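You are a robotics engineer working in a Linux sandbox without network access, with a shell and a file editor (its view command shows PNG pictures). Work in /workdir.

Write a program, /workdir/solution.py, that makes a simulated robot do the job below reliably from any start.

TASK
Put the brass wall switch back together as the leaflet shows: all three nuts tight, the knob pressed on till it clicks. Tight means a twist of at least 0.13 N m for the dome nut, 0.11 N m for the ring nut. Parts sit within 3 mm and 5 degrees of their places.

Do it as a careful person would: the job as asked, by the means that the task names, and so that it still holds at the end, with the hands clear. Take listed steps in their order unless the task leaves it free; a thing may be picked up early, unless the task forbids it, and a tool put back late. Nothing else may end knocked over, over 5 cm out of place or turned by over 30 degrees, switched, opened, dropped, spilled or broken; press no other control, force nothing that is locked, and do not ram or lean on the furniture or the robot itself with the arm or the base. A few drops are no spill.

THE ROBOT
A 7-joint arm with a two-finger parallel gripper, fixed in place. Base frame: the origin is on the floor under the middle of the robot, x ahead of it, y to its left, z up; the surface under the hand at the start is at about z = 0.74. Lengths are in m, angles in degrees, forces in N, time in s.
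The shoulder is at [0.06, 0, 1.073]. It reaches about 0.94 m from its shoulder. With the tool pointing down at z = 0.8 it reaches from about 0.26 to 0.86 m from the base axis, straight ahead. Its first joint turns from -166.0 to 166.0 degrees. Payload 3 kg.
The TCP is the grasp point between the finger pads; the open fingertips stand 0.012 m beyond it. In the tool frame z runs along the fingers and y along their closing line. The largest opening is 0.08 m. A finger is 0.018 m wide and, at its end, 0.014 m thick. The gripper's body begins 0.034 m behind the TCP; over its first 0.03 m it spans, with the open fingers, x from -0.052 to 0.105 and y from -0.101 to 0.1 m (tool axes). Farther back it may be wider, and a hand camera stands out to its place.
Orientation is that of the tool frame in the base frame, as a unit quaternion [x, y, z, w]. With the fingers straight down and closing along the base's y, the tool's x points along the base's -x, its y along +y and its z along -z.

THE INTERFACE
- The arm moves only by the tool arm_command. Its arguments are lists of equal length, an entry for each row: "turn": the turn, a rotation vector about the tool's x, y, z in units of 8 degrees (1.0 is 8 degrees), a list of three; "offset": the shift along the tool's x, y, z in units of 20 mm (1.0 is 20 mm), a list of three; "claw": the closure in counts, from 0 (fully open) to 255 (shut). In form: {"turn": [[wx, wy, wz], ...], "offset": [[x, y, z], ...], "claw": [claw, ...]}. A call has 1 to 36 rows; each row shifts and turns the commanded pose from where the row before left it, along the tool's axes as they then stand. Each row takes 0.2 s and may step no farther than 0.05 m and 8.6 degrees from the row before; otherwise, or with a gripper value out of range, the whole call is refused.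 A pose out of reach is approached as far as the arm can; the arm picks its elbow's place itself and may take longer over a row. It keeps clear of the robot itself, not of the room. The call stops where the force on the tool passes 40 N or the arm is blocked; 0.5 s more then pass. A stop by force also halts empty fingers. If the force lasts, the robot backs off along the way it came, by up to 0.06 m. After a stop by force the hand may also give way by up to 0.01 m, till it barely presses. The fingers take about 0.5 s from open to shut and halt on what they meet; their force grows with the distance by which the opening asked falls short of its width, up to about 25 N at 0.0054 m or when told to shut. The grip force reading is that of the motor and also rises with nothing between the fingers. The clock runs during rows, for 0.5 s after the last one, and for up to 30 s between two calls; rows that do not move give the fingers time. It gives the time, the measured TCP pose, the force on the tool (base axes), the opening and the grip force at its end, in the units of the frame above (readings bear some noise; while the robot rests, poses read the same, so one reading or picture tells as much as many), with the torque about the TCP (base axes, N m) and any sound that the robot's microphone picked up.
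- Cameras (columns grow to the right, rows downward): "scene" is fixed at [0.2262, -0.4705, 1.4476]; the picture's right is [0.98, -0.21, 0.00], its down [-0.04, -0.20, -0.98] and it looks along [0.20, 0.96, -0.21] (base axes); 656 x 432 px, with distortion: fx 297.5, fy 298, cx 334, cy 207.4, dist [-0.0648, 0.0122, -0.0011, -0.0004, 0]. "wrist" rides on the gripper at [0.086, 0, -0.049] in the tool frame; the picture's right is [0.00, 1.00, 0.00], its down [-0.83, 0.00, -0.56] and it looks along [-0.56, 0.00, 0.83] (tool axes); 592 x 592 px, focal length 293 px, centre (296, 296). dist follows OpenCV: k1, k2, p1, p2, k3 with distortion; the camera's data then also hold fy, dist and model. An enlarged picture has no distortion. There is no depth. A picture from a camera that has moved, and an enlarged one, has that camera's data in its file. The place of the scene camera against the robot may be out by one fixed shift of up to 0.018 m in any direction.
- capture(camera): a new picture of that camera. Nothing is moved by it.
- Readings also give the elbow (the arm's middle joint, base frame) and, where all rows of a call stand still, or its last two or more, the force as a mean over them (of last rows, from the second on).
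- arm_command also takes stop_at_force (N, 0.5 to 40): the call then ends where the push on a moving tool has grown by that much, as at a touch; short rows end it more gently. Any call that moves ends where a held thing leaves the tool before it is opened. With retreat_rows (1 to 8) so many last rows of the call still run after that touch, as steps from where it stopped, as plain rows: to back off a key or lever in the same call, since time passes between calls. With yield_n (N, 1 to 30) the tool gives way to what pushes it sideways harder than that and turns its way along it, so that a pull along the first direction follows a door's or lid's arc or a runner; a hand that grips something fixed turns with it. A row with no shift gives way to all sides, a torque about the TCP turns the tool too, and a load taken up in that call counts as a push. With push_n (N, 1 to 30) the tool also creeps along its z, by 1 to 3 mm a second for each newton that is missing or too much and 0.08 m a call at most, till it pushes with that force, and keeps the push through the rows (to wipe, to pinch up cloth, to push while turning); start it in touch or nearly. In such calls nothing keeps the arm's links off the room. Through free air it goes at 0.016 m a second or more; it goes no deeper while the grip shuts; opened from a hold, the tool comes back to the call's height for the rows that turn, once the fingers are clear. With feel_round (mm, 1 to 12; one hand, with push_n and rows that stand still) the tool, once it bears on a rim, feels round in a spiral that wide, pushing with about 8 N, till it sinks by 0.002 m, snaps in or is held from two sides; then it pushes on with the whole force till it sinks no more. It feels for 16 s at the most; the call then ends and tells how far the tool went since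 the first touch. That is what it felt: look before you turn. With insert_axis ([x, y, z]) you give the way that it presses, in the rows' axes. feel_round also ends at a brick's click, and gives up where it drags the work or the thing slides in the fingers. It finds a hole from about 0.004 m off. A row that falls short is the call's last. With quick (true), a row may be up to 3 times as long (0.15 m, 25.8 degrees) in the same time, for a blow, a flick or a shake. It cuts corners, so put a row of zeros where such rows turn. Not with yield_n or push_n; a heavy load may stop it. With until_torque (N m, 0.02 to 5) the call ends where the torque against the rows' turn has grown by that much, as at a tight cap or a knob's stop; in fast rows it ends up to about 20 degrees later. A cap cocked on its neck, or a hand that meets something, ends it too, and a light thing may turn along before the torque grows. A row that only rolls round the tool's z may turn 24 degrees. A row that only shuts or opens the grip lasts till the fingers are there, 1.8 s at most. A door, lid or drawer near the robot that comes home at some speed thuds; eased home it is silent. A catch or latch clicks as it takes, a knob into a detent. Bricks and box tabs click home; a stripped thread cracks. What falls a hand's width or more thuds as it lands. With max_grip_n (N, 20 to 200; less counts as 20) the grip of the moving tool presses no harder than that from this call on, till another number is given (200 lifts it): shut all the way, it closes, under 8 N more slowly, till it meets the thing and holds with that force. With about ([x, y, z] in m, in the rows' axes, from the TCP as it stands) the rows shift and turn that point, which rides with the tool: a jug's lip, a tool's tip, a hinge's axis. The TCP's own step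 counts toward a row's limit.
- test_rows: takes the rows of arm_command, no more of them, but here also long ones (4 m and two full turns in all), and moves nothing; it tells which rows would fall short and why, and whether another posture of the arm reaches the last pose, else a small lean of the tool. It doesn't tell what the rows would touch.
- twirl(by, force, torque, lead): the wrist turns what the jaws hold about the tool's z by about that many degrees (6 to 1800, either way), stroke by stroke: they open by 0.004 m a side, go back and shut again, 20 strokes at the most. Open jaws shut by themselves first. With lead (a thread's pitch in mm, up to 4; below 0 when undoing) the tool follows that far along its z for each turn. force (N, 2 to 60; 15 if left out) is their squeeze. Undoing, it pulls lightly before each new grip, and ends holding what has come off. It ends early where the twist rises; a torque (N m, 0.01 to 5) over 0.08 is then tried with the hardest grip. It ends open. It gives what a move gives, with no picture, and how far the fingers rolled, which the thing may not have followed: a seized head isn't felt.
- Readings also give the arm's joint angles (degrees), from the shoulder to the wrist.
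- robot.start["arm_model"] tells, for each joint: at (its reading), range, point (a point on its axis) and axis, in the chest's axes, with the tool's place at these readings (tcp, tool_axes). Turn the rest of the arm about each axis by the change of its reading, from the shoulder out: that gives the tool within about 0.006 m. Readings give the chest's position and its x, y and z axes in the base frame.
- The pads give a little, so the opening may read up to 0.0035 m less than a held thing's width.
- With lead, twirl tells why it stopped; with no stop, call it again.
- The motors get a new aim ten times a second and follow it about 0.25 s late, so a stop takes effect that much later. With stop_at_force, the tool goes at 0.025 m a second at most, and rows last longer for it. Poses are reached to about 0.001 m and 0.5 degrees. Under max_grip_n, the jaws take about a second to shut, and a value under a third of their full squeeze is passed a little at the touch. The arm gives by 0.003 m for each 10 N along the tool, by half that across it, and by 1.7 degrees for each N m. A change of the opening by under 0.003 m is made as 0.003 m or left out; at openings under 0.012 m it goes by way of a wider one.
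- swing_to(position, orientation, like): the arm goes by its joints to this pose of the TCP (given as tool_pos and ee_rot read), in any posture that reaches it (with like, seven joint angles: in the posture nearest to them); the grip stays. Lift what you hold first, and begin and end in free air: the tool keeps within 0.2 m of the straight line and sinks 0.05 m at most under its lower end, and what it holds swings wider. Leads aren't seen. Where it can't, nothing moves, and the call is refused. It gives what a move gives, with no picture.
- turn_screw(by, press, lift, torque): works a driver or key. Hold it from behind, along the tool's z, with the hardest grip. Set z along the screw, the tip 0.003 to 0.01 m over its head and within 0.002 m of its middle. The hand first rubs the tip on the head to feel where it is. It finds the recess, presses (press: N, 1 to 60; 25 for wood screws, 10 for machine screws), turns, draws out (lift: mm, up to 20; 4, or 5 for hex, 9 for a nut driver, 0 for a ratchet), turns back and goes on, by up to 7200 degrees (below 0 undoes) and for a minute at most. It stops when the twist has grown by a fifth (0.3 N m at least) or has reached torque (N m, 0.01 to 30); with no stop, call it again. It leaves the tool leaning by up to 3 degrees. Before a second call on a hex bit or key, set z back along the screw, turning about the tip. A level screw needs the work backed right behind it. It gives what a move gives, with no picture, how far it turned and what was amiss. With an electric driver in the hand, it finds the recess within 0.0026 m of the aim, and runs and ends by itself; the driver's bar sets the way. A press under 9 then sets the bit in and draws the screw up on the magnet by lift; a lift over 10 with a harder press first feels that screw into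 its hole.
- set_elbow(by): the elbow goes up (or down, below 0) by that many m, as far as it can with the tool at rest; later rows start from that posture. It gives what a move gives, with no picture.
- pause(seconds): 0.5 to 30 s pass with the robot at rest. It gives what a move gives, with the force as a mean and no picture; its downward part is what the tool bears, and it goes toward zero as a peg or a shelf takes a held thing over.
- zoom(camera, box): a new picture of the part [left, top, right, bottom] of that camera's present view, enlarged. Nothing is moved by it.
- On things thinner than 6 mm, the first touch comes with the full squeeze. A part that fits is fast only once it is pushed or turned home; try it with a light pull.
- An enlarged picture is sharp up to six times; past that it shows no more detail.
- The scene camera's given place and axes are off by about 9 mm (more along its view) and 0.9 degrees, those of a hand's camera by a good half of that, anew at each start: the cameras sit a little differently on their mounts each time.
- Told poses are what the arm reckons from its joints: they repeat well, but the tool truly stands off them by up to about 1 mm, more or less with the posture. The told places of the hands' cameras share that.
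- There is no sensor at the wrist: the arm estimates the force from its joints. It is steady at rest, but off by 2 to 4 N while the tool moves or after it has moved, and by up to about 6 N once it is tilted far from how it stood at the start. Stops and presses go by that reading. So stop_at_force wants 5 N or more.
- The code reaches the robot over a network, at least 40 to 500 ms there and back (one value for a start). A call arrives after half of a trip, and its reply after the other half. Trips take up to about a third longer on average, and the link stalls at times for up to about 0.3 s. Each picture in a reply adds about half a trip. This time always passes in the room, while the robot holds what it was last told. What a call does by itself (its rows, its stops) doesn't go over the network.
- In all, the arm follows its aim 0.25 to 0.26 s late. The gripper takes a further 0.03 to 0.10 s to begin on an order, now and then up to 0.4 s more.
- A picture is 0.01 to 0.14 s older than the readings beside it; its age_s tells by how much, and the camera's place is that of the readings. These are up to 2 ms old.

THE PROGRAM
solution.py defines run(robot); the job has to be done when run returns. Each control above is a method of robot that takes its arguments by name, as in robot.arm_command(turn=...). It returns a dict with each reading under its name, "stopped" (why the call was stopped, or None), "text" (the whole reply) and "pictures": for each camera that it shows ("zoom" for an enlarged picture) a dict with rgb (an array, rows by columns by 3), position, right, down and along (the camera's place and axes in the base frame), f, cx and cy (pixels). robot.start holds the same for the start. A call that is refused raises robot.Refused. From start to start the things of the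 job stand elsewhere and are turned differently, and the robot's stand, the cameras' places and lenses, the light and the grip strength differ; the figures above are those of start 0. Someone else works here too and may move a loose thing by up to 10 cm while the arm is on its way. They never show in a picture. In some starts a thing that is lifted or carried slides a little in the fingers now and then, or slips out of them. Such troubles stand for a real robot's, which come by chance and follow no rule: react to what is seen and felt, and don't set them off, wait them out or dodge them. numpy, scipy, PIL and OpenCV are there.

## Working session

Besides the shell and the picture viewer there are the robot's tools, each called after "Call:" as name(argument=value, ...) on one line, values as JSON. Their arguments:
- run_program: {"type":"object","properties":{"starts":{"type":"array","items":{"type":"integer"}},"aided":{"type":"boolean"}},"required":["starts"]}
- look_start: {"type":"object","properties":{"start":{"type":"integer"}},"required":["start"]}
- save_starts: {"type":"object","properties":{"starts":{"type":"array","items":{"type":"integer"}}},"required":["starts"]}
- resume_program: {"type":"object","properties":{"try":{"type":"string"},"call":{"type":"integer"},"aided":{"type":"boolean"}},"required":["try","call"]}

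Start 0 reads:
clock: 0.0
tool_pos: [0.2758, 0.4796, 1.0812]
ee_rot: [-0.001, 1.0, 0.0, 0.0]
wrist_force: [0.0, 0.0, 0.0]
torque: [0.0, 0.0, 0.0]
grip_width: 0.08
gripper_force: 0.1
joint angles: [64.2, -4.1, 1.5, 121.9, 0.1, 62.2, 65.6]
elbow: [0.0838, 0.0552, 1.3939]
chest position: [0.0002, 0.0001, 1.0729]
chest axes: [[1.0, 0.0004, 0.0], [-0.0004, 1.0, 0.0], [0.0, 0.0, 1.0]]
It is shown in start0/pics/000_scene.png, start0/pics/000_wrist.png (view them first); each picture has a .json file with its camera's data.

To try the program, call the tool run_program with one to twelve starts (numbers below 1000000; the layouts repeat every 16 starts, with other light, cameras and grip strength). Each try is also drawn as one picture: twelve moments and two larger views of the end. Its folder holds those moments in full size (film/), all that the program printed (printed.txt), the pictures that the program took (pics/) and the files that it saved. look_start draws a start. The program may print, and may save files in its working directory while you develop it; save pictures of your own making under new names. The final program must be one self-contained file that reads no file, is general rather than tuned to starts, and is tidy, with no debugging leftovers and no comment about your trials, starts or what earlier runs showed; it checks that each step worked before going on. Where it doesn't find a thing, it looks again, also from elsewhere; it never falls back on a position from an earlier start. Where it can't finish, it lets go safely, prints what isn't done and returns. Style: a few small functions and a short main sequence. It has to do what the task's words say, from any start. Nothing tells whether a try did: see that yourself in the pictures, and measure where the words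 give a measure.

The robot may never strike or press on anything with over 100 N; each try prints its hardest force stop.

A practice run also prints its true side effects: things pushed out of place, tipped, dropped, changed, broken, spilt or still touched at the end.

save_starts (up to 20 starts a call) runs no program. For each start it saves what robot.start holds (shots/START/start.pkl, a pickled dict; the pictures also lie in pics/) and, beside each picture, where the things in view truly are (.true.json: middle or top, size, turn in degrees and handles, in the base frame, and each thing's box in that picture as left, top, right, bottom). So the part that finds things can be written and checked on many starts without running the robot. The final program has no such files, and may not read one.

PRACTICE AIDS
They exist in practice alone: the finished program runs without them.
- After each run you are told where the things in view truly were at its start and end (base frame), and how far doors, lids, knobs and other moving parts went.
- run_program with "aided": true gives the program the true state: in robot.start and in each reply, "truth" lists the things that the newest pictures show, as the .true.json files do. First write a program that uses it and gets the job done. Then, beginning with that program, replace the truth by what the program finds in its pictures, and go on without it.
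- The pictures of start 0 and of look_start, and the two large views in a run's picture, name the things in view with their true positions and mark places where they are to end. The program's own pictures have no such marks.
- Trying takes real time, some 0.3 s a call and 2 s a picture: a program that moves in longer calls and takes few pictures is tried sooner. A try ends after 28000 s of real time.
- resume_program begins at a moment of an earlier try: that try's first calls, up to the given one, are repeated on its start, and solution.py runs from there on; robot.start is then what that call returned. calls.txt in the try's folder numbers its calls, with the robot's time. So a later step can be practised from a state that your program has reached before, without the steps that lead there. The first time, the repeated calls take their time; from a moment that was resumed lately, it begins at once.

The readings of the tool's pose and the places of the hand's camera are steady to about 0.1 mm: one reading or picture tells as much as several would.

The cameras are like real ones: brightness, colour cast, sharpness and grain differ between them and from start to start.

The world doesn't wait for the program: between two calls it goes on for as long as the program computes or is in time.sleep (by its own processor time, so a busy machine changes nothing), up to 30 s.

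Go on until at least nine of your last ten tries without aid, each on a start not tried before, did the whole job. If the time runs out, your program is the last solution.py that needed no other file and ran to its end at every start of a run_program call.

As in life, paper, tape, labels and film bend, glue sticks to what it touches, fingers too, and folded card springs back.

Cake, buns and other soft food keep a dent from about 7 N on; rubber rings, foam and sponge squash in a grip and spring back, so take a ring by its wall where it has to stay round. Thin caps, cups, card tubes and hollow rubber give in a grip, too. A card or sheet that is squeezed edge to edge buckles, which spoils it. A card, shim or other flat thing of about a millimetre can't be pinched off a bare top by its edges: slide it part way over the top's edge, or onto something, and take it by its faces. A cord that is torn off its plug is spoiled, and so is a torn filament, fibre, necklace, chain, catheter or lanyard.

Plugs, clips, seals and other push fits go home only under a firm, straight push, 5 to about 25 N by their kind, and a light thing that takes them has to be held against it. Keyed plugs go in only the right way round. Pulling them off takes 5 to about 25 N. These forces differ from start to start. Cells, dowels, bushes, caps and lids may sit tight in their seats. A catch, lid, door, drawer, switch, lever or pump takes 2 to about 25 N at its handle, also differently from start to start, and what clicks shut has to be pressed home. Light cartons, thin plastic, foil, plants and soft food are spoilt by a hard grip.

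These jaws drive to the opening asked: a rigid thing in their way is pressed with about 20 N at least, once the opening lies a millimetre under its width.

```bash
cd /workdir; ls -laR . | head -50; cat start0/pics/*.json; nproc; free -g; python3 -V
```

```text
.:
total 16
drwxr-xr-x  4 agent agent 4096 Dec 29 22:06 .
drwxr-xr-x 22 root  root  4096 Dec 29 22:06 ..
drwxr-xr-x  2 agent agent 4096 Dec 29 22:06 pics
drwxr-xr-x  3 agent agent 4096 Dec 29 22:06 start0

./pics:
total 8
drwxr-xr-x 2 agent agent 4096 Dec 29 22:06 .
drwxr-xr-x 4 agent agent 4096 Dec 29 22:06 ..

./start0:
total 12
drwxr-xr-x 3 agent agent 4096 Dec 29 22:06 .
drwxr-xr-x 4 agent agent 4096 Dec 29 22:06 ..
drwxr-xr-x 2 agent agent 4096 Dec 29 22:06 pics

./start0/pics:
total 972
drwxr-xr-x 2 agent agent   4096 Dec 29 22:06 .
drwxr-xr-x 3 agent agent   4096 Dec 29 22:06 ..
-rw-r--r-- 1 agent agent    278 Jan  1  1970 000_scene.json
-rw-r--r-- 1 agent agent 407359 Jan  1  1970 000_scene.png
-rw-r--r-- 1 agent agent    194 Jan  1  1970 000_wrist.json
-rw-r--r-- 1 agent agent 565575 Jan  1  1970 000_wrist.png
{"position": [0.2262, -0.4705, 1.4476], "right": [0.9787, -0.2051, 0.0], "down": [-0.0424, -0.2024, -0.9784], "along": [0.2007, 0.9576, -0.2068], "f": 297.5, "cx": 334.0, "cy": 207.4, "fy": 298.0, "dist": [-0.0648, 0.0122, -0.0011, -0.0004, 0], "model": "radial", "age_s": 0.09}{"position": [0.1897, 0.4797, 1.1293], "right": [0.0004, 1.0, 0.001], "down": [0.8274, -0.0009, 0.5616], "along": [0.5616, 0.0006, -0.8274], "f": 292.6, "cx": 296.0, "cy": 296.0, "age_s": 0.113}2
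               total        used        free      shared  buff/cache   available
Mem:               3           0           3           0           0           3
Swap:              0           0           0
Python 3.13.15
```

View /workdir/start0/pics/000_scene.png

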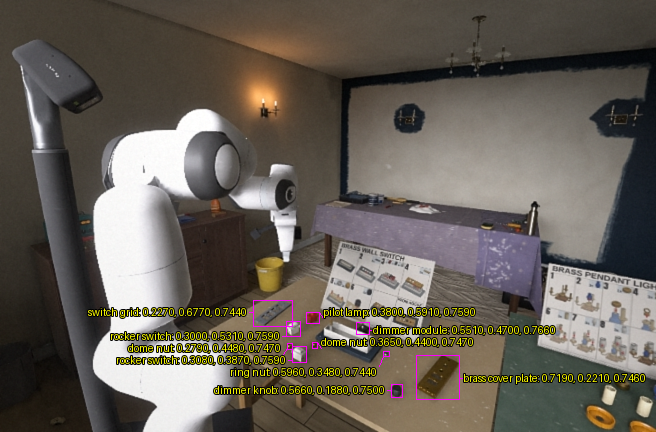

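View /workdir/start0/pics/000_wrist.png

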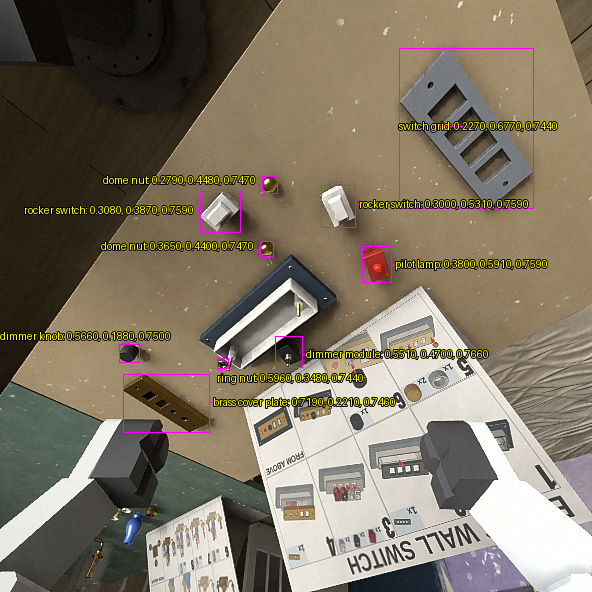

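Call:
save_starts(starts=[0,1,2,3,4,5,6,7,8,9,10,11,12,13,14,15])

```text
shots/0: start.pkl, pics/000_scene.true.json, pics/000_wrist.true.json
shots/1: start.pkl, pics/000_scene.true.json, pics/000_wrist.true.json
shots/2: start.pkl, pics/000_scene.true.json, pics/000_wrist.true.json
shots/3: start.pkl, pics/000_scene.true.json, pics/000_wrist.true.json
shots/4: start.pkl, pics/000_scene.true.json, pics/000_wrist.true.json
shots/5: start.pkl, pics/000_scene.true.json, pics/000_wrist.true.json
shots/6: start.pkl, pics/000_scene.true.json, pics/000_wrist.true.json
shots/7: start.pkl, pics/000_scene.true.json, pics/000_wrist.true.json
shots/8: start.pkl, pics/000_scene.true.json, pics/000_wrist.true.json
shots/9: start.pkl, pics/000_scene.true.json, pics/000_wrist.true.json
shots/10: start.pkl, pics/000_scene.true.json, pics/000_wrist.true.json
shots/11: start.pkl, pics/000_scene.true.json, pics/000_wrist.true.json
shots/12: start.pkl, pics/000_scene.true.json, pics/000_wrist.true.json
shots/13: start.pkl, pics/000_scene.true.json, pics/000_wrist.true.json
shots/14: start.pkl, pics/000_scene.true.json, pics/000_wrist.true.json
shots/15: start.pkl, pics/000_scene.true.json, pics/000_wrist.true.json
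```

Call:
look_start(start=1)

```text
clock: 0.0
tool_pos: [0.2109, 0.5125, 1.0722]
ee_rot: [0.0, 1.0, 0.0, 0.0]
wrist_force: [0.0, 0.0, 0.0]
torque: [0.0, 0.0, 0.0]
grip_width: 0.08
gripper_force: 0.1
joint angles: [73.4, -2.3, 0.2, 121.1, 0.0, 61.1, 73.6]
elbow: [0.08, 0.067, 1.3921]
chest position: [-0.0001, 0.0003, 1.0732]
chest axes: [[1.0, 0.0, 0.0], [0.0, 1.0, 0.0], [0.0, 0.0, 1.0]]
pictures: runs/002_start1/pics/000_scene.png, runs/002_start1/pics/000_wrist.png
```

```bash
cd /workdir; ls -R shots/0 runs; cat shots/0/pics/000_wrist.true.json; echo; cat shots/0/pics/000_scene.true.json; python3 -c "
import pickle
d=pickle.load(open('shots/0/start.pkl','rb'))
for k,v in d.items():
    if k=='pictures':
        for c,p in v.items(): print(c,{a:(b.shape if hasattr(b,'shape') else b) for a,b in p.items()})
    else: print(k,repr(v))
"
```

```text
runs:
002_start1

runs/002_start1:
pics

runs/002_start1/pics:
000_scene.json
000_scene.png
000_wrist.json
000_wrist.png

shots/0:
pics
start.pkl

shots/0/pics:
000_scene.json
000_scene.png
000_scene.true.json
000_wrist.json
000_wrist.png
000_wrist.true.json
{"time_s": 0.0, "things": [{"name": "switch grid", "centre": [0.227, 0.677, 0.744], "size": [0.176, 0.058, 0.008], "yaw": 51.0, "tilt": 0, "foot_top_z": [0.74, 0.748], "box": [399, 48, 533, 208]}, {"name": "rocker switch", "centre": [0.3, 0.531, 0.759], "size": [0.027, 0.042, 0.038], "yaw": 118.0, "tilt": 0, "foot_top_z": [0.74, 0.778], "box": [321, 185, 355, 227]}, {"name": "rocker switch", "centre": [0.308, 0.387, 0.759], "size": [0.027, 0.042, 0.038], "yaw": -137.0, "tilt": 0, "foot_top_z": [0.74, 0.778], "box": [200, 191, 240, 232]}, {"name": "dimmer module", "centre": [0.551, 0.47, 0.766], "size": [0.027, 0.042, 0.051], "yaw": -57.0, "tilt": 0, "foot_top_z": [0.74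, 0.791], "box": [275, 336, 302, 367]}, {"name": "pilot lamp", "centre": [0.38, 0.591, 0.759], "size": [0.027, 0.042, 0.038], "yaw": 115.0, "tilt": 0, "foot_top_z": [0.74, 0.778], "box": [362, 246, 391, 282]}, {"name": "brass cover plate", "centre": [0.719, 0.221, 0.746], "size": [0.176, 0.058, 0.012], "yaw": 36.0, "tilt": 0, "foot_top_z": [0.74, 0.752], "box": [123, 374, 209, 432]}, {"name": "dome nut", "centre": [0.365, 0.44, 0.747], "size": [0.018, 0.018, 0.015], "yaw": 166.0, "tilt": 0, "foot_top_z": [0.74, 0.755], "box": [260, 241, 273, 256]}, {"name": "dome nut", "centre": [0.279, 0.448, 0.747], "size": [0.018, 0.018, 0.015], "yaw": 37.0, "tilt": 0, "foot_top_z": [0.74, 0.755], "box": [262, 176, 277, 193]}, {"name": "ring nut", "centre": [0.596, 0.348, 0.744], "size": [0.018, 0.018, 0.008], "yaw": -143.0, "tilt": 0, "foot_top_z": [0.74, 0.748], "box": [217, 358, 228, 368]}, {"name": "dimmer knob", "centre": [0.566, 0.188, 0.75], "size": [0.027, 0.027, 0.02], "yaw": 117.0, "tilt": 0, "foot_top_z": [0.74, 0.76], "box": [119, 344, 139, 362]}]}
{"time_s": 0.0, "things": [{"name": "switch grid", "centre": [0.227, 0.677, 0.744], "size": [0.176, 0.058, 0.008], "yaw": 51.0, "tilt": 0, "foot_top_z": [0.74, 0.748], "box": [253, 300, 292, 326]}, {"name": "rocker switch", "centre": [0.3, 0.531, 0.759], "size": [0.027, 0.042, 0.038], "yaw": 118.0, "tilt": 0, "foot_top_z": [0.74, 0.778], "box": [286, 321, 300, 336]}, {"name": "rocker switch", "centre": [0.308, 0.387, 0.759], "size": [0.027, 0.042, 0.038], "yaw": -137.0, "tilt": 0, "foot_top_z": [0.74, 0.778], "box": [292, 346, 306, 362]}, {"name": "dimmer module", "centre": [0.551, 0.47, 0.766], "size": [0.027, 0.042, 0.051], "yaw": -57.0, "tilt": 0, "foot_top_z": [0.74, 0.791], "box": [356, 322, 369, 334]}, {"name": "pilot lamp",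 "centre": [0.38, 0.591, 0.759], "size": [0.027, 0.042, 0.038], "yaw": 115.0, "tilt": 0, "foot_top_z": [0.74, 0.778], "box": [306, 312, 319, 323]}, {"name": "brass cover plate", "centre": [0.719, 0.221, 0.746], "size": [0.176, 0.058, 0.012], "yaw": 36.0, "tilt": 0, "foot_top_z": [0.74, 0.752], "box": [416, 355, 459, 399]}, {"name": "dome nut", "centre": [0.365, 0.44, 0.747], "size": [0.018, 0.018, 0.015], "yaw": 166.0, "tilt": 0, "foot_top_z": [0.74, 0.755], "box": [312, 342, 317, 348]}, {"name": "dome nut", "centre": [0.279, 0.448, 0.747], "size": [0.018, 0.018, 0.015], "yaw": 37.0, "tilt": 0, "foot_top_z": [0.74, 0.755], "box": [287, 343, 292, 349]}, {"name": "ring nut", "centre": [0.596, 0.348, 0.744], "size": [0.018, 0.018, 0.008], "yaw": -143.0, "tilt": 0, "foot_top_z": [0.74, 0.748], "box": [383, 351, 389, 356]}, {"name": "dimmer knob", "centre": [0.566, 0.188, 0.75], "size": [0.027, 0.027, 0.02], "yaw": 117.0, "tilt": 0, "foot_top_z": [0.74, 0.76], "box": [391, 384, 402, 397]}]}stopped None
text 'clock: 0.0\ntool_pos: [0.2758, 0.4796, 1.0812]\nee_rot: [-0.001, 1.0, 0.0, 0.0]\nwrist_force: [0.0, 0.0, 0.0]\ntorque: [0.0, 0.0, 0.0]\ngrip_width: 0.08\ngripper_force: 0.1\njoint angles: [64.2, -4.1, 1.5, 121.9, 0.1, 62.2, 65.6]\nelbow: [0.0838, 0.0552, 1.3939]\nchest position: [0.0002, 0.0001, 1.0729]\nchest axes: [[1.0, 0.0004, 0.0], [-0.0004, 1.0, 0.0], [0.0, 0.0, 1.0]]'
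clock 0.0
tool_pos [0.2758, 0.4796, 1.0812]
ee_rot [-0.001, 1.0, 0.0, 0.0]
wrist_force [0.0, 0.0, 0.0]
torque [0.0, 0.0, 0.0]
grip_width 0.08
gripper_force 0.1
joint angles [64.2, -4.1, 1.5, 121.9, 0.1, 62.2, 65.6]
elbow [0.0838, 0.0552, 1.3939]
chest position [0.0002, 0.0001, 1.0729]
chest axes [[1.0, 0.0004, 0.0], [-0.0004, 1.0, 0.0], [0.0, 0.0, 1.0]]
scene {'position': (3,), 'right': (3,), 'down': (3,), 'along': (3,), 'f': 297.5, 'cx': 334.0, 'cy': 207.4, 'fy': 298.0, 'dist': (5,), 'model': 'radial', 'age_s': 0.09, 'rgb': (432, 656, 3)}
wrist {'position': (3,), 'right': (3,), 'down': (3,), 'along': (3,), 'f': 292.6, 'cx': 296.0, 'cy': 296.0, 'age_s': 0.113, 'rgb': (592, 592, 3)}
arm_model {'at': [64.22, -4.11, 1.49, 121.87, 0.12, 62.23, 65.61], 'range': [[-164.0, 164.0], [-99.0, 99.0], [-164.0, 164.0], [6.0, 174.0], [-164.0, 164.0], [-33.0, 179.0], [-209.0, 119.0]], 'point': [[0.06, 0.0, 0.0], [0.06, 0.0, 0.0], [0.0502, -0.0204, 0.3152], [0.084, 0.0546, 0.3211], [0.2398, 0.3993, 0.2152], [0.2398, 0.3993, 0.2152], [0.2761, 0.4794, 0.1082]], 'axis': [[0.0, 0.0, 1.0], [-0.9005, 0.4349, 0.0], [-0.0311, -0.0645, 0.9974], [-0.9115, 0.4114, -0.0019], [0.3648, 0.8061, -0.4659], [-0.9111, 0.4123, 0.0], [0.0, 0.0, -1.0]], 'slides': [False, False, False, False, False, False, False], 'tcp': [0.2761, 0.4794, 0.0082], 'tool_axes': [[-1.0, -0.0008, 0.0], [-0.0008, 1.0, 0.0], [0.0, 0.0, -1.0]]}
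```

View /workdir/runs/002_start1/pics/000_wrist.png

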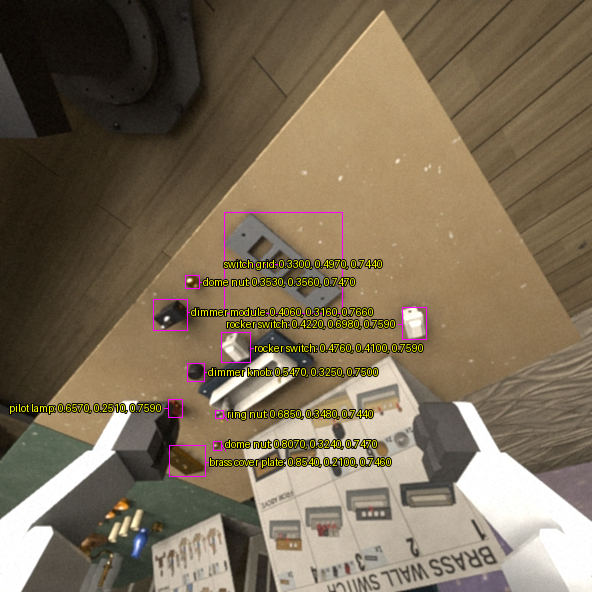

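```bash
cd /workdir; mkdir -p tmp; cat > tmp/montage.py <<'E'
import pickle,json,numpy as np,cv2
ims=[];sc=[]
for s in range(16):
    d=pickle.load(open(f'shots/{s}/start.pkl','rb'))
    ims.append(d['pictures']['wrist']['rgb']); sc.append(d['pictures']['scene']['rgb'])
    print(s,d['tool_pos'],d['ee_rot'],d['joint angles'],d['chest position'],d['pictures']['wrist']['rgb'].shape,d['pictures']['wrist']['f'],d['pictures']['scene']['rgb'].shape,d['pictures']['scene']['position'], [k for k in d['pictures']['wrist']])
    T={}
    for c in('wrist','scene'):
        for t in json.load(open(f'shots/{s}/pics/000_{c}.true.json'))['things']:
            T[(t['name'],tuple(t['centre']))]=t
    for k,t in sorted(T.items()): print('    ',t['name'],t['centre'],t['size'],t['yaw'],t['tilt'], round(np.hypot(*t['centre'][:2]),2))
for k in range(4):
    a=[cv2.resize(i,(592,592)) for i in ims[4*k:4*k+4]]
    cv2.imwrite(f'tmp/m{k}.png',np.vstack([np.hstack(a[:2]),np.hstack(a[2:])])[...,::-1])
a=[cv2.resize(i,(492,324)) for i in sc]
cv2.imwrite('tmp/ms.png',np.vstack([np.hstack(a[4*k:4*k+4]) for k in range(4)])[...,::-1])
E
python3 tmp/montage.py
```

```text
0 [0.2758, 0.4796, 1.0812] [-0.001, 1.0, 0.0, 0.0] [64.2, -4.1, 1.5, 121.9, 0.1, 62.2, 65.6] [0.0002, 0.0001, 1.0729] (592, 592, 3) 292.6 (432, 656, 3) [ 0.2262 -0.4705  1.4476] ['position', 'right', 'down', 'along', 'f', 'cx', 'cy', 'age_s', 'rgb']
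     brass cover plate [0.719, 0.221, 0.746] [0.176, 0.058, 0.012] 36.0 0 0.75
     dimmer knob [0.566, 0.188, 0.75] [0.027, 0.027, 0.02] 117.0 0 0.6
     dimmer module [0.551, 0.47, 0.766] [0.027, 0.042, 0.051] -57.0 0 0.72
     dome nut [0.279, 0.448, 0.747] [0.018, 0.018, 0.015] 37.0 0 0.53
     dome nut [0.365, 0.44, 0.747] [0.018, 0.018, 0.015] 166.0 0 0.57
     pilot lamp [0.38, 0.591, 0.759] [0.027, 0.042, 0.038] 115.0 0 0.7
     ring nut [0.596, 0.348, 0.744] [0.018, 0.018, 0.008] -143.0 0 0.69
     rocker switch [0.3, 0.531, 0.759] [0.027, 0.042, 0.038] 118.0 0 0.61
     rocker switch [0.308, 0.387, 0.759] [0.027, 0.042, 0.038] -137.0 0 0.49
     switch grid [0.227, 0.677, 0.744] [0.176, 0.058, 0.008] 51.0 0 0.71
1 [0.2109, 0.5125, 1.0722] [0.0, 1.0, 0.0, 0.0] [73.4, -2.3, 0.2, 121.1, 0.0, 61.1, 73.6] [-0.0001, 0.0003, 1.0732] (592, 592, 3) 292.6 (432, 656, 3) [ 0.3923 -0.6213  1.4458] ['position', 'right', 'down', 'along', 'f', 'cx', 'cy', 'age_s', 'rgb']
     brass cover plate [0.854, 0.21, 0.746] [0.176, 0.058, 0.012] 26.0 0 0.88
     dimmer knob [0.547, 0.325, 0.75] [0.027, 0.027, 0.02] -65.0 0 0.64
     dimmer module [0.406, 0.316, 0.766] [0.027, 0.042, 0.051] -149.0 0 0.51
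     dome nut [0.353, 0.356, 0.747] [0.018, 0.018, 0.015] -17.0 0 0.5
     dome nut [0.807, 0.324, 0.747] [0.018, 0.018, 0.015] -41.0 0 0.87
     pilot lamp [0.657, 0.251, 0.759] [0.027, 0.042, 0.038] 23.0 0 0.7
     ring nut [0.685, 0.348, 0.744] [0.018, 0.018, 0.008] 49.0 0 0.77
     rocker switch [0.422, 0.698, 0.759] [0.027, 0.042, 0.038] -70.0 0 0.82
     rocker switch [0.476, 0.41, 0.759] [0.027, 0.042, 0.038] -60.0 0 0.63
     switch grid [0.33, 0.497, 0.744] [0.176, 0.058, 0.008] -133.0 0 0.6
2 [0.0838, 0.3931, 1.079] [0.001, 1.0, 0.001, 0.0] [71.5, -28.3, 13.9, 145.1, 7.4, 62.7, 80.4] [-0.0, -0.0, 1.0729] (592, 592, 3) 292.6 (432, 656, 3) [0.2144 0.6407 1.2652] ['position', 'right', 'down', 'along', 'f', 'cx', 'cy', 'age_s', 'rgb']
     brass cover plate [0.665, 0.206, 0.746] [0.176, 0.058, 0.012] 70.0 0 0.7
     dimmer knob [0.425, 0.422, 0.75] [0.027, 0.027, 0.02] 30.0 0 0.6
     dimmer module [0.369, 0.363, 0.766] [0.027, 0.042, 0.051] -129.0 0 0.52
     dome nut [0.564, 0.541, 0.747] [0.018, 0.018, 0.015] 142.0 0 0.78
     dome nut [0.599, 0.377, 0.747] [0.018, 0.018, 0.015] -120.0 0 0.71
     pilot lamp [0.482, 0.282, 0.759] [0.027, 0.042, 0.038] 84.0 0 0.56
     ring nut [0.656, 0.421, 0.744] [0.018, 0.018, 0.008] -105.0 0 0.78
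     rocker switch [0.277, 0.452, 0.759] [0.027, 0.042, 0.038] 127.0 0 0.53
     rocker switch [0.304, 0.517, 0.759] [0.027, 0.042, 0.038] -91.0 0 0.6
     switch grid [0.276, 0.772, 0.744] [0.176, 0.058, 0.008] 152.0 0 0.82
3 [0.3533, 0.3173, 1.0766] [0.002, 1.0, 0.0, -0.001] [47.1, -20.2, 0.1, 139.2, 0.1, 61.0, 47.4] [0.0001, -0.0001, 1.0729] (592, 592, 3) 292.6 (432, 656, 3) [ 0.4179 -0.6307  1.4381] ['position', 'right', 'down', 'along', 'f', 'cx', 'cy', 'age_s', 'rgb']
     brass cover plate [0.832, -0.247, 0.746] [0.176, 0.058, 0.012] -87.0 0 0.87
     dimmer knob [0.674, -0.087, 0.75] [0.027, 0.027, 0.02] 34.0 0 0.68
     dimmer module [0.569, 0.091, 0.766] [0.027, 0.042, 0.051] 97.0 0 0.58
     dome nut [0.549, 0.0, 0.747] [0.018, 0.018, 0.015] 133.0 0 0.55
     dome nut [0.631, -0.17, 0.747] [0.018, 0.018, 0.015] -70.0 0 0.65
     pilot lamp [0.675, -0.241, 0.759] [0.027, 0.042, 0.038] -153.0 0 0.72
     rocker switch [0.658, 0.062, 0.759] [0.027, 0.042, 0.038] -123.0 0 0.66
     rocker switch [0.7, 0.31, 0.759] [0.027, 0.042, 0.038] 138.0 0 0.77
     switch grid [0.784, 0.164, 0.744] [0.176, 0.058, 0.008] 48.0 0 0.8
4 [0.1929, 0.4693, 1.0816] [0.001, 1.0, 0.0, -0.001] [73.4, -10.6, 0.8, 129.1, 0.2, 61.5, 74.1] [0.0001, -0.0001, 1.073] (592, 592, 3) 292.6 (432, 656, 3) [0.3904 0.6438 1.4255] ['position', 'right', 'down', 'along', 'f', 'cx', 'cy', 'age_s', 'rgb']
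     brass cover plate [0.601, 0.178, 0.746] [0.176, 0.058, 0.012] 138.0 0 0.63
     dimmer knob [0.836, 0.161, 0.75] [0.027, 0.027, 0.02] -20.0 0 0.85
     dimmer module [0.351, 0.35, 0.766] [0.027, 0.042, 0.051] -141.0 0 0.5
     dome nut [0.456, 0.19, 0.747] [0.018, 0.018, 0.015] -87.0 0 0.49
     dome nut [0.66, 0.277, 0.747] [0.018, 0.018, 0.015] -114.0 0 0.72
     pilot lamp [0.579, 0.465, 0.759] [0.027, 0.042, 0.038] 70.0 0 0.74
     ring nut [0.521, 0.3, 0.744] [0.018, 0.018, 0.008] -107.0 0 0.6
     rocker switch [0.196, 0.535, 0.759] [0.027, 0.042, 0.038] -61.0 0 0.57
     rocker switch [0.51, 0.159, 0.759] [0.027, 0.042, 0.038] 9.0 0 0.53
     switch grid [0.397, 0.627, 0.744] [0.176, 0.058, 0.008] 137.0 0 0.74
5 [0.0334, 0.4353, 1.1135] [0.0, 1.0, 0.0, 0.0] [58.9, -24.9, 30.8, 134.2, 13.5, 68.1, 82.2] [0.0001, 0.0, 1.0732] (592, 592, 3) 292.6 (432, 656, 3) [ 0.2167 -0.4715  1.4423] ['position', 'right', 'down', 'along', 'f', 'cx', 'cy', 'age_s', 'rgb']
     brass cover plate [0.841, 0.273, 0.746] [0.176, 0.058, 0.012] -15.0 0 0.88
     dimmer knob [0.76, 0.451, 0.75] [0.027, 0.027, 0.02] -75.0 0 0.88
     dimmer module [0.614, 0.555, 0.766] [0.027, 0.042, 0.051] -43.0 0 0.83
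     dome nut [0.557, 0.62, 0.747] [0.018, 0.018, 0.015] 17.0 0 0.83
     dome nut [0.706, 0.374, 0.747] [0.018, 0.018, 0.015] -32.0 0 0.8
     pilot lamp [0.48, 0.452, 0.759] [0.027, 0.042, 0.038] 148.0 0 0.66
     ring nut [0.765, 0.385, 0.744] [0.018, 0.018, 0.008] 161.0 0 0.86
     rocker switch [0.375, 0.616, 0.759] [0.027, 0.042, 0.038] -22.0 0 0.72
     rocker switch [0.382, 0.404, 0.759] [0.027, 0.042, 0.038] 154.0 0 0.56
     switch grid [0.449, 0.706, 0.744] [0.176, 0.058, 0.008] -59.0 0 0.84
6 [0.4187, 0.2456, 1.019] [0.001, 1.0, 0.001, -0.001] [34.0, -15.6, 0.4, 144.0, 0.3, 51.7, 34.2] [-0.0001, -0.0001, 1.0729] (592, 592, 3) 292.6 (432, 656, 3) [0.3899 0.6351 1.269 ] ['position', 'right', 'down', 'along', 'f', 'cx', 'cy', 'age_s', 'rgb']
     brass cover plate [0.715, 0.312, 0.746] [0.176, 0.058, 0.012] 48.0 0 0.78
     dimmer knob [0.592, 0.329, 0.75] [0.027, 0.027, 0.02] -122.0 0 0.68
     dimmer module [0.53, 0.565, 0.766] [0.027, 0.042, 0.051] 137.0 0 0.77
     dome nut [0.626, 0.448, 0.747] [0.018, 0.018, 0.015] 30.0 0 0.77
     dome nut [0.71, 0.193, 0.747] [0.018, 0.018, 0.015] -68.0 0 0.74
     pilot lamp [0.41, 0.426, 0.759] [0.027, 0.042, 0.038] 62.0 0 0.59
     ring nut [0.342, 0.46, 0.744] [0.018, 0.018, 0.008] -10.0 0 0.57
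     rocker switch [0.197, 0.636, 0.759] [0.027, 0.042, 0.038] 96.0 0 0.67
     rocker switch [0.461, 0.375, 0.759] [0.027, 0.042, 0.038] 111.0 0 0.59
     switch grid [0.397, 0.656, 0.744] [0.176, 0.058, 0.008] -75.0 0 0.77
7 [0.3623, 0.4265, 1.0451] [-0.001, 1.0, 0.0, 0.0] [54.2, -2.6, 0.5, 125.7, 0.0, 56.9, 54.6] [-0.0, 0.0001, 1.073] (592, 592, 3) 292.6 (432, 656, 3) [ 0.4143 -0.6238  1.4466] ['position', 'right', 'down', 'along', 'f', 'cx', 'cy', 'age_s', 'rgb']
     brass cover plate [0.718, 0.237, 0.746] [0.176, 0.058, 0.012] -38.0 0 0.76
     dimmer knob [0.55, 0.552, 0.75] [0.027, 0.027, 0.02] 135.0 0 0.78
     dimmer module [0.464, 0.391, 0.766] [0.027, 0.042, 0.051] 144.0 0 0.61
     dome nut [0.403, 0.317, 0.747] [0.018, 0.018, 0.015] 165.0 0 0.51
     dome nut [0.577, 0.266, 0.747] [0.018, 0.018, 0.015] 105.0 0 0.64
     leaflet [0.638, 0.683, 0.873] [0.42, 0.193, 0.265] -44.0 0 0.93
     pilot lamp [0.672, 0.416, 0.759] [0.027, 0.042, 0.038] 36.0 0 0.79
     ring nut [0.467, 0.244, 0.744] [0.018, 0.018, 0.008] 94.0 0 0.53
     rocker switch [0.393, 0.462, 0.759] [0.027, 0.042, 0.038] 49.0 0 0.61
     rocker switch [0.476, 0.309, 0.759] [0.027, 0.042, 0.038] 93.0 0 0.57
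     switch grid [0.216, 0.585, 0.744] [0.176, 0.058, 0.008] -64.0 0 0.62
8 [0.088, 0.4492, 1.0748] [0.0, 1.0, 0.0, 0.0] [72.9, -17.4, 12.7, 136.4, 4.3, 60.6, 83.0] [-0.0, 0.0, 1.073] (592, 592, 3) 292.6 (432, 656, 3) [0.3932 0.6421 1.425 ] ['position', 'right', 'down', 'along', 'f', 'cx', 'cy', 'age_s', 'rgb']
     brass cover plate [0.758, 0.278, 0.746] [0.176, 0.058, 0.012] -101.0 0 0.81
     dimmer knob [0.558, 0.277, 0.75] [0.027, 0.027, 0.02] 103.0 0 0.62
     dimmer module [0.465, 0.444, 0.766] [0.027, 0.042, 0.051] 6.0 0 0.64
     dome nut [0.471, 0.368, 0.747] [0.018, 0.018, 0.015] 43.0 0 0.6
     dome nut [0.681, 0.519, 0.747] [0.018, 0.018, 0.015] -135.0 0 0.86
     pilot lamp [0.51, 0.598, 0.759] [0.027, 0.042, 0.038] -58.0 0 0.79
     ring nut [0.577, 0.352, 0.744] [0.018, 0.018, 0.008] 89.0 0 0.68
     rocker switch [0.313, 0.64, 0.759] [0.027, 0.042, 0.038] -8.0 0 0.71
     rocker switch [0.39, 0.493, 0.759] [0.027, 0.042, 0.038] 27.0 0 0.63
     switch grid [0.4, 0.754, 0.744] [0.176, 0.058, 0.008] -84.0 0 0.85
9 [0.0086, 0.4229, 1.0093] [-0.001, 1.0, 0.0, 0.0] [58.7, -20.4, 37.9, 145.8, 15.8, 51.7, 84.8] [0.0, -0.0001, 1.073] (592, 592, 3) 292.6 (432, 656, 3) [ 0.3875 -0.4844  1.4306] ['position', 'right', 'down', 'along', 'f', 'cx', 'cy', 'age_s', 'rgb']
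     brass cover plate [0.7, 0.143, 0.746] [0.176, 0.058, 0.012] -41.0 0 0.71
     dimmer knob [0.785, 0.327, 0.75] [0.027, 0.027, 0.02] -53.0 0 0.85
     dimmer module [0.267, 0.539, 0.766] [0.027, 0.042, 0.051] 48.0 0 0.6
     dome nut [0.543, 0.316, 0.747] [0.018, 0.018, 0.015] -109.0 0 0.63
     dome nut [0.562, 0.525, 0.747] [0.018, 0.018, 0.015] 160.0 0 0.77
     pilot lamp [0.455, 0.589, 0.759] [0.027, 0.042, 0.038] 9.0 0 0.74
     ring nut [0.411, 0.292, 0.744] [0.018, 0.018, 0.008] -1.0 0 0.5
     rocker switch [0.221, 0.666, 0.759] [0.027, 0.042, 0.038] 124.0 0 0.7
     rocker switch [0.41, 0.394, 0.759] [0.027, 0.042, 0.038] 163.0 0 0.57
     switch grid [0.395, 0.668, 0.744] [0.176, 0.058, 0.008] 27.0 0 0.78
10 [0.3268, 0.4309, 1.0691] [0.0, 1.0, 0.0, -0.001] [57.9, -6.7, 0.3, 126.7, 0.1, 60.0, 58.2] [-0.0001, -0.0001, 1.0731] (592, 592, 3) 292.6 (432, 656, 3) [0.4001 0.6343 1.2675] ['position', 'right', 'down', 'along', 'f', 'cx', 'cy', 'age_s', 'rgb']
     brass cover plate [0.867, 0.192, 0.746] [0.176, 0.058, 0.012] 137.0 0 0.89
     dimmer knob [0.697, 0.233, 0.75] [0.027, 0.027, 0.02] 152.0 0 0.73
     dimmer module [0.74, 0.425, 0.766] [0.027, 0.042, 0.051] 9.0 0 0.85
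     dome nut [0.634, 0.274, 0.747] [0.018, 0.018, 0.015] 38.0 0 0.69
     dome nut [0.752, 0.274, 0.747] [0.018, 0.018, 0.015] 25.0 0 0.8
     pilot lamp [0.416, 0.409, 0.759] [0.027, 0.042, 0.038] -144.0 0 0.58
     ring nut [0.545, 0.392, 0.744] [0.018, 0.018, 0.008] -111.0 0 0.67
     rocker switch [0.35, 0.461, 0.759] [0.027, 0.042, 0.038] 86.0 0 0.58
     rocker switch [0.465, 0.458, 0.759] [0.027, 0.042, 0.038] -158.0 0 0.65
     switch grid [0.479, 0.631, 0.744] [0.176, 0.058, 0.008] -49.0 0 0.79
11 [0.3264, 0.3783, 1.0065] [0.0, 1.0, 0.0, 0.0] [54.4, -9.7, 0.5, 139.9, 0.1, 49.8, 54.8] [0.0002, -0.0001, 1.073] (592, 592, 3) 292.6 (432, 656, 3) [ 0.2152 -0.6251  1.2766] ['position', 'right', 'down', 'along', 'f', 'cx', 'cy', 'age_s', 'rgb']
     brass cover plate [0.84, 0.355, 0.746] [0.176, 0.058, 0.012] 118.0 0 0.91
     dimmer knob [0.451, 0.45, 0.75] [0.027, 0.027, 0.02] -105.0 0 0.64
     dimmer module [0.636, 0.609, 0.766] [0.027, 0.042, 0.051] -151.0 0 0.88
     dome nut [0.45, 0.592, 0.747] [0.018, 0.018, 0.015] -133.0 0 0.74
     dome nut [0.754, 0.237, 0.747] [0.018, 0.018, 0.015] -8.0 0 0.79
     pilot lamp [0.244, 0.684, 0.759] [0.027, 0.042, 0.038] 26.0 0 0.73
     ring nut [0.564, 0.343, 0.744] [0.018, 0.018, 0.008] 97.0 0 0.66
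     rocker switch [0.488, 0.529, 0.759] [0.027, 0.042, 0.038] -55.0 0 0.72
     rocker switch [0.531, 0.684, 0.759] [0.027, 0.042, 0.038] -105.0 0 0.87
     switch grid [0.411, 0.687, 0.744] [0.176, 0.058, 0.008] 37.0 0 0.8
12 [0.4118, 0.1845, 1.051] [0.0, 1.0, 0.0, 0.0] [25.8, -25.1, 1.8, 147.5, 0.9, 57.6, 27.0] [-0.0001, 0.0001, 1.0729] (592, 592, 3) 292.6 (432, 656, 3) [ 0.2273 -0.6233  1.4405] ['position', 'right', 'down', 'along', 'f', 'cx', 'cy', 'age_s', 'rgb']
     brass cover plate [0.756, 0.284, 0.746] [0.176, 0.058, 0.012] 174.0 0 0.81
     dimmer knob [0.545, 0.15, 0.75] [0.027, 0.027, 0.02] -125.0 0 0.57
     dimmer module [0.405, 0.387, 0.766] [0.027, 0.042, 0.051] 112.0 0 0.56
     dome nut [0.334, 0.482, 0.747] [0.018, 0.018, 0.015] -90.0 0 0.59
     dome nut [0.575, 0.103, 0.747] [0.018, 0.018, 0.015] -65.0 0 0.58
     pilot lamp [0.562, 0.282, 0.759] [0.027, 0.042, 0.038] -60.0 0 0.63
     ring nut [0.376, 0.46, 0.744] [0.018, 0.018, 0.008] -169.0 0 0.59
     rocker switch [0.294, 0.36, 0.759] [0.027, 0.042, 0.038] -161.0 0 0.46
     rocker switch [0.341, 0.575, 0.759] [0.027, 0.042, 0.038] -63.0 0 0.67
     switch grid [0.231, 0.68, 0.744] [0.176, 0.058, 0.008] 37.0 0 0.72
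13 [0.192, 0.482, 1.0975] [-0.004, 1.0, 0.0, 0.002] [74.6, -9.3, 0.2, 125.2, -0.2, 64.1, 74.4] [-0.0001, -0.0, 1.0728] (592, 592, 3) 292.6 (432, 656, 3) [0.2195 0.6429 1.264 ] ['position', 'right', 'down', 'along', 'f', 'cx', 'cy', 'age_s', 'rgb']
     brass cover plate [0.642, 0.231, 0.746] [0.176, 0.058, 0.012] 134.0 0 0.68
     dimmer knob [0.547, 0.376, 0.75] [0.027, 0.027, 0.02] -145.0 0 0.66
     dimmer module [0.168, 0.536, 0.766] [0.027, 0.042, 0.051] -179.0 0 0.56
     dome nut [0.441, 0.348, 0.747] [0.018, 0.018, 0.015] -155.0 0 0.56
     dome nut [0.531, 0.122, 0.747] [0.018, 0.018, 0.015] -1.0 0 0.54
     pilot lamp [0.394, 0.374, 0.759] [0.027, 0.042, 0.038] -24.0 0 0.54
     ring nut [0.428, 0.249, 0.744] [0.018, 0.018, 0.008] 49.0 0 0.5
     rocker switch [0.425, 0.599, 0.759] [0.027, 0.042, 0.038] 106.0 0 0.73
     rocker switch [0.465, 0.19, 0.759] [0.027, 0.042, 0.038] 32.0 0 0.5
     switch grid [0.264, 0.753, 0.744] [0.176, 0.058, 0.008] 131.0 0 0.8
14 [0.0196, 0.4335, 1.0635] [-0.001, 1.0, 0.0, 0.0] [59.3, -22.8, 33.8, 139.7, 14.4, 60.3, 83.7] [0.0, -0.0001, 1.073] (592, 592, 3) 292.6 (432, 656, 3) [0.2173 0.6364 1.4265] ['position', 'right', 'down', 'along', 'f', 'cx', 'cy', 'age_s', 'rgb']
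     brass cover plate [0.726, 0.33, 0.746] [0.176, 0.058, 0.012] 122.0 0 0.8
     dimmer knob [0.465, 0.334, 0.75] [0.027, 0.027, 0.02] -157.0 0 0.57
     dimmer module [0.442, 0.473, 0.766] [0.027, 0.042, 0.051] 104.0 0 0.65
     dome nut [0.558, 0.361, 0.747] [0.018, 0.018, 0.015] -10.0 0 0.66
     dome nut [0.563, 0.28, 0.747] [0.018, 0.018, 0.015] 38.0 0 0.63
     pilot lamp [0.613, 0.217, 0.759] [0.027, 0.042, 0.038] -40.0 0 0.65
     ring nut [0.48, 0.41, 0.744] [0.018, 0.018, 0.008] -158.0 0 0.63
     rocker switch [0.264, 0.62, 0.759] [0.027, 0.042, 0.038] 67.0 0 0.67
     rocker switch [0.387, 0.548, 0.759] [0.027, 0.042, 0.038] 44.0 0 0.67
     switch grid [0.419, 0.706, 0.744] [0.176, 0.058, 0.008] 142.0 0 0.82
15 [0.1636, 0.4895, 1.0405] [-0.002, 1.0, -0.001, 0.0] [77.0, -6.0, 1.0, 130.3, 0.0, 55.8, 77.8] [0.0002, 0.0, 1.073] (592, 592, 3) 292.6 (432, 656, 3) [ 0.4138 -0.4768  1.2791] ['position', 'right', 'down', 'along', 'f', 'cx', 'cy', 'age_s', 'rgb']
     brass cover plate [0.717, 0.345, 0.746] [0.176, 0.058, 0.012] 62.0 0 0.8
     dimmer knob [0.473, 0.495, 0.75] [0.027, 0.027, 0.02] -102.0 0 0.68
     dimmer module [0.66, 0.526, 0.766] [0.027, 0.042, 0.051] 141.0 0 0.84
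     dome nut [0.401, 0.517, 0.747] [0.018, 0.018, 0.015] 122.0 0 0.65
     dome nut [0.606, 0.407, 0.747] [0.018, 0.018, 0.015] -95.0 0 0.73
     pilot lamp [0.596, 0.222, 0.759] [0.027, 0.042, 0.038] -14.0 0 0.64
     ring nut [0.54, 0.294, 0.744] [0.018, 0.018, 0.008] -8.0 0 0.61
     rocker switch [0.412, 0.771, 0.759] [0.027, 0.042, 0.038] 160.0 0 0.87
     rocker switch [0.455, 0.414, 0.759] [0.027, 0.042, 0.038] 180.0 0 0.62
     switch grid [0.317, 0.642, 0.744] [0.176, 0.058, 0.008] -18.0 0 0.72
```

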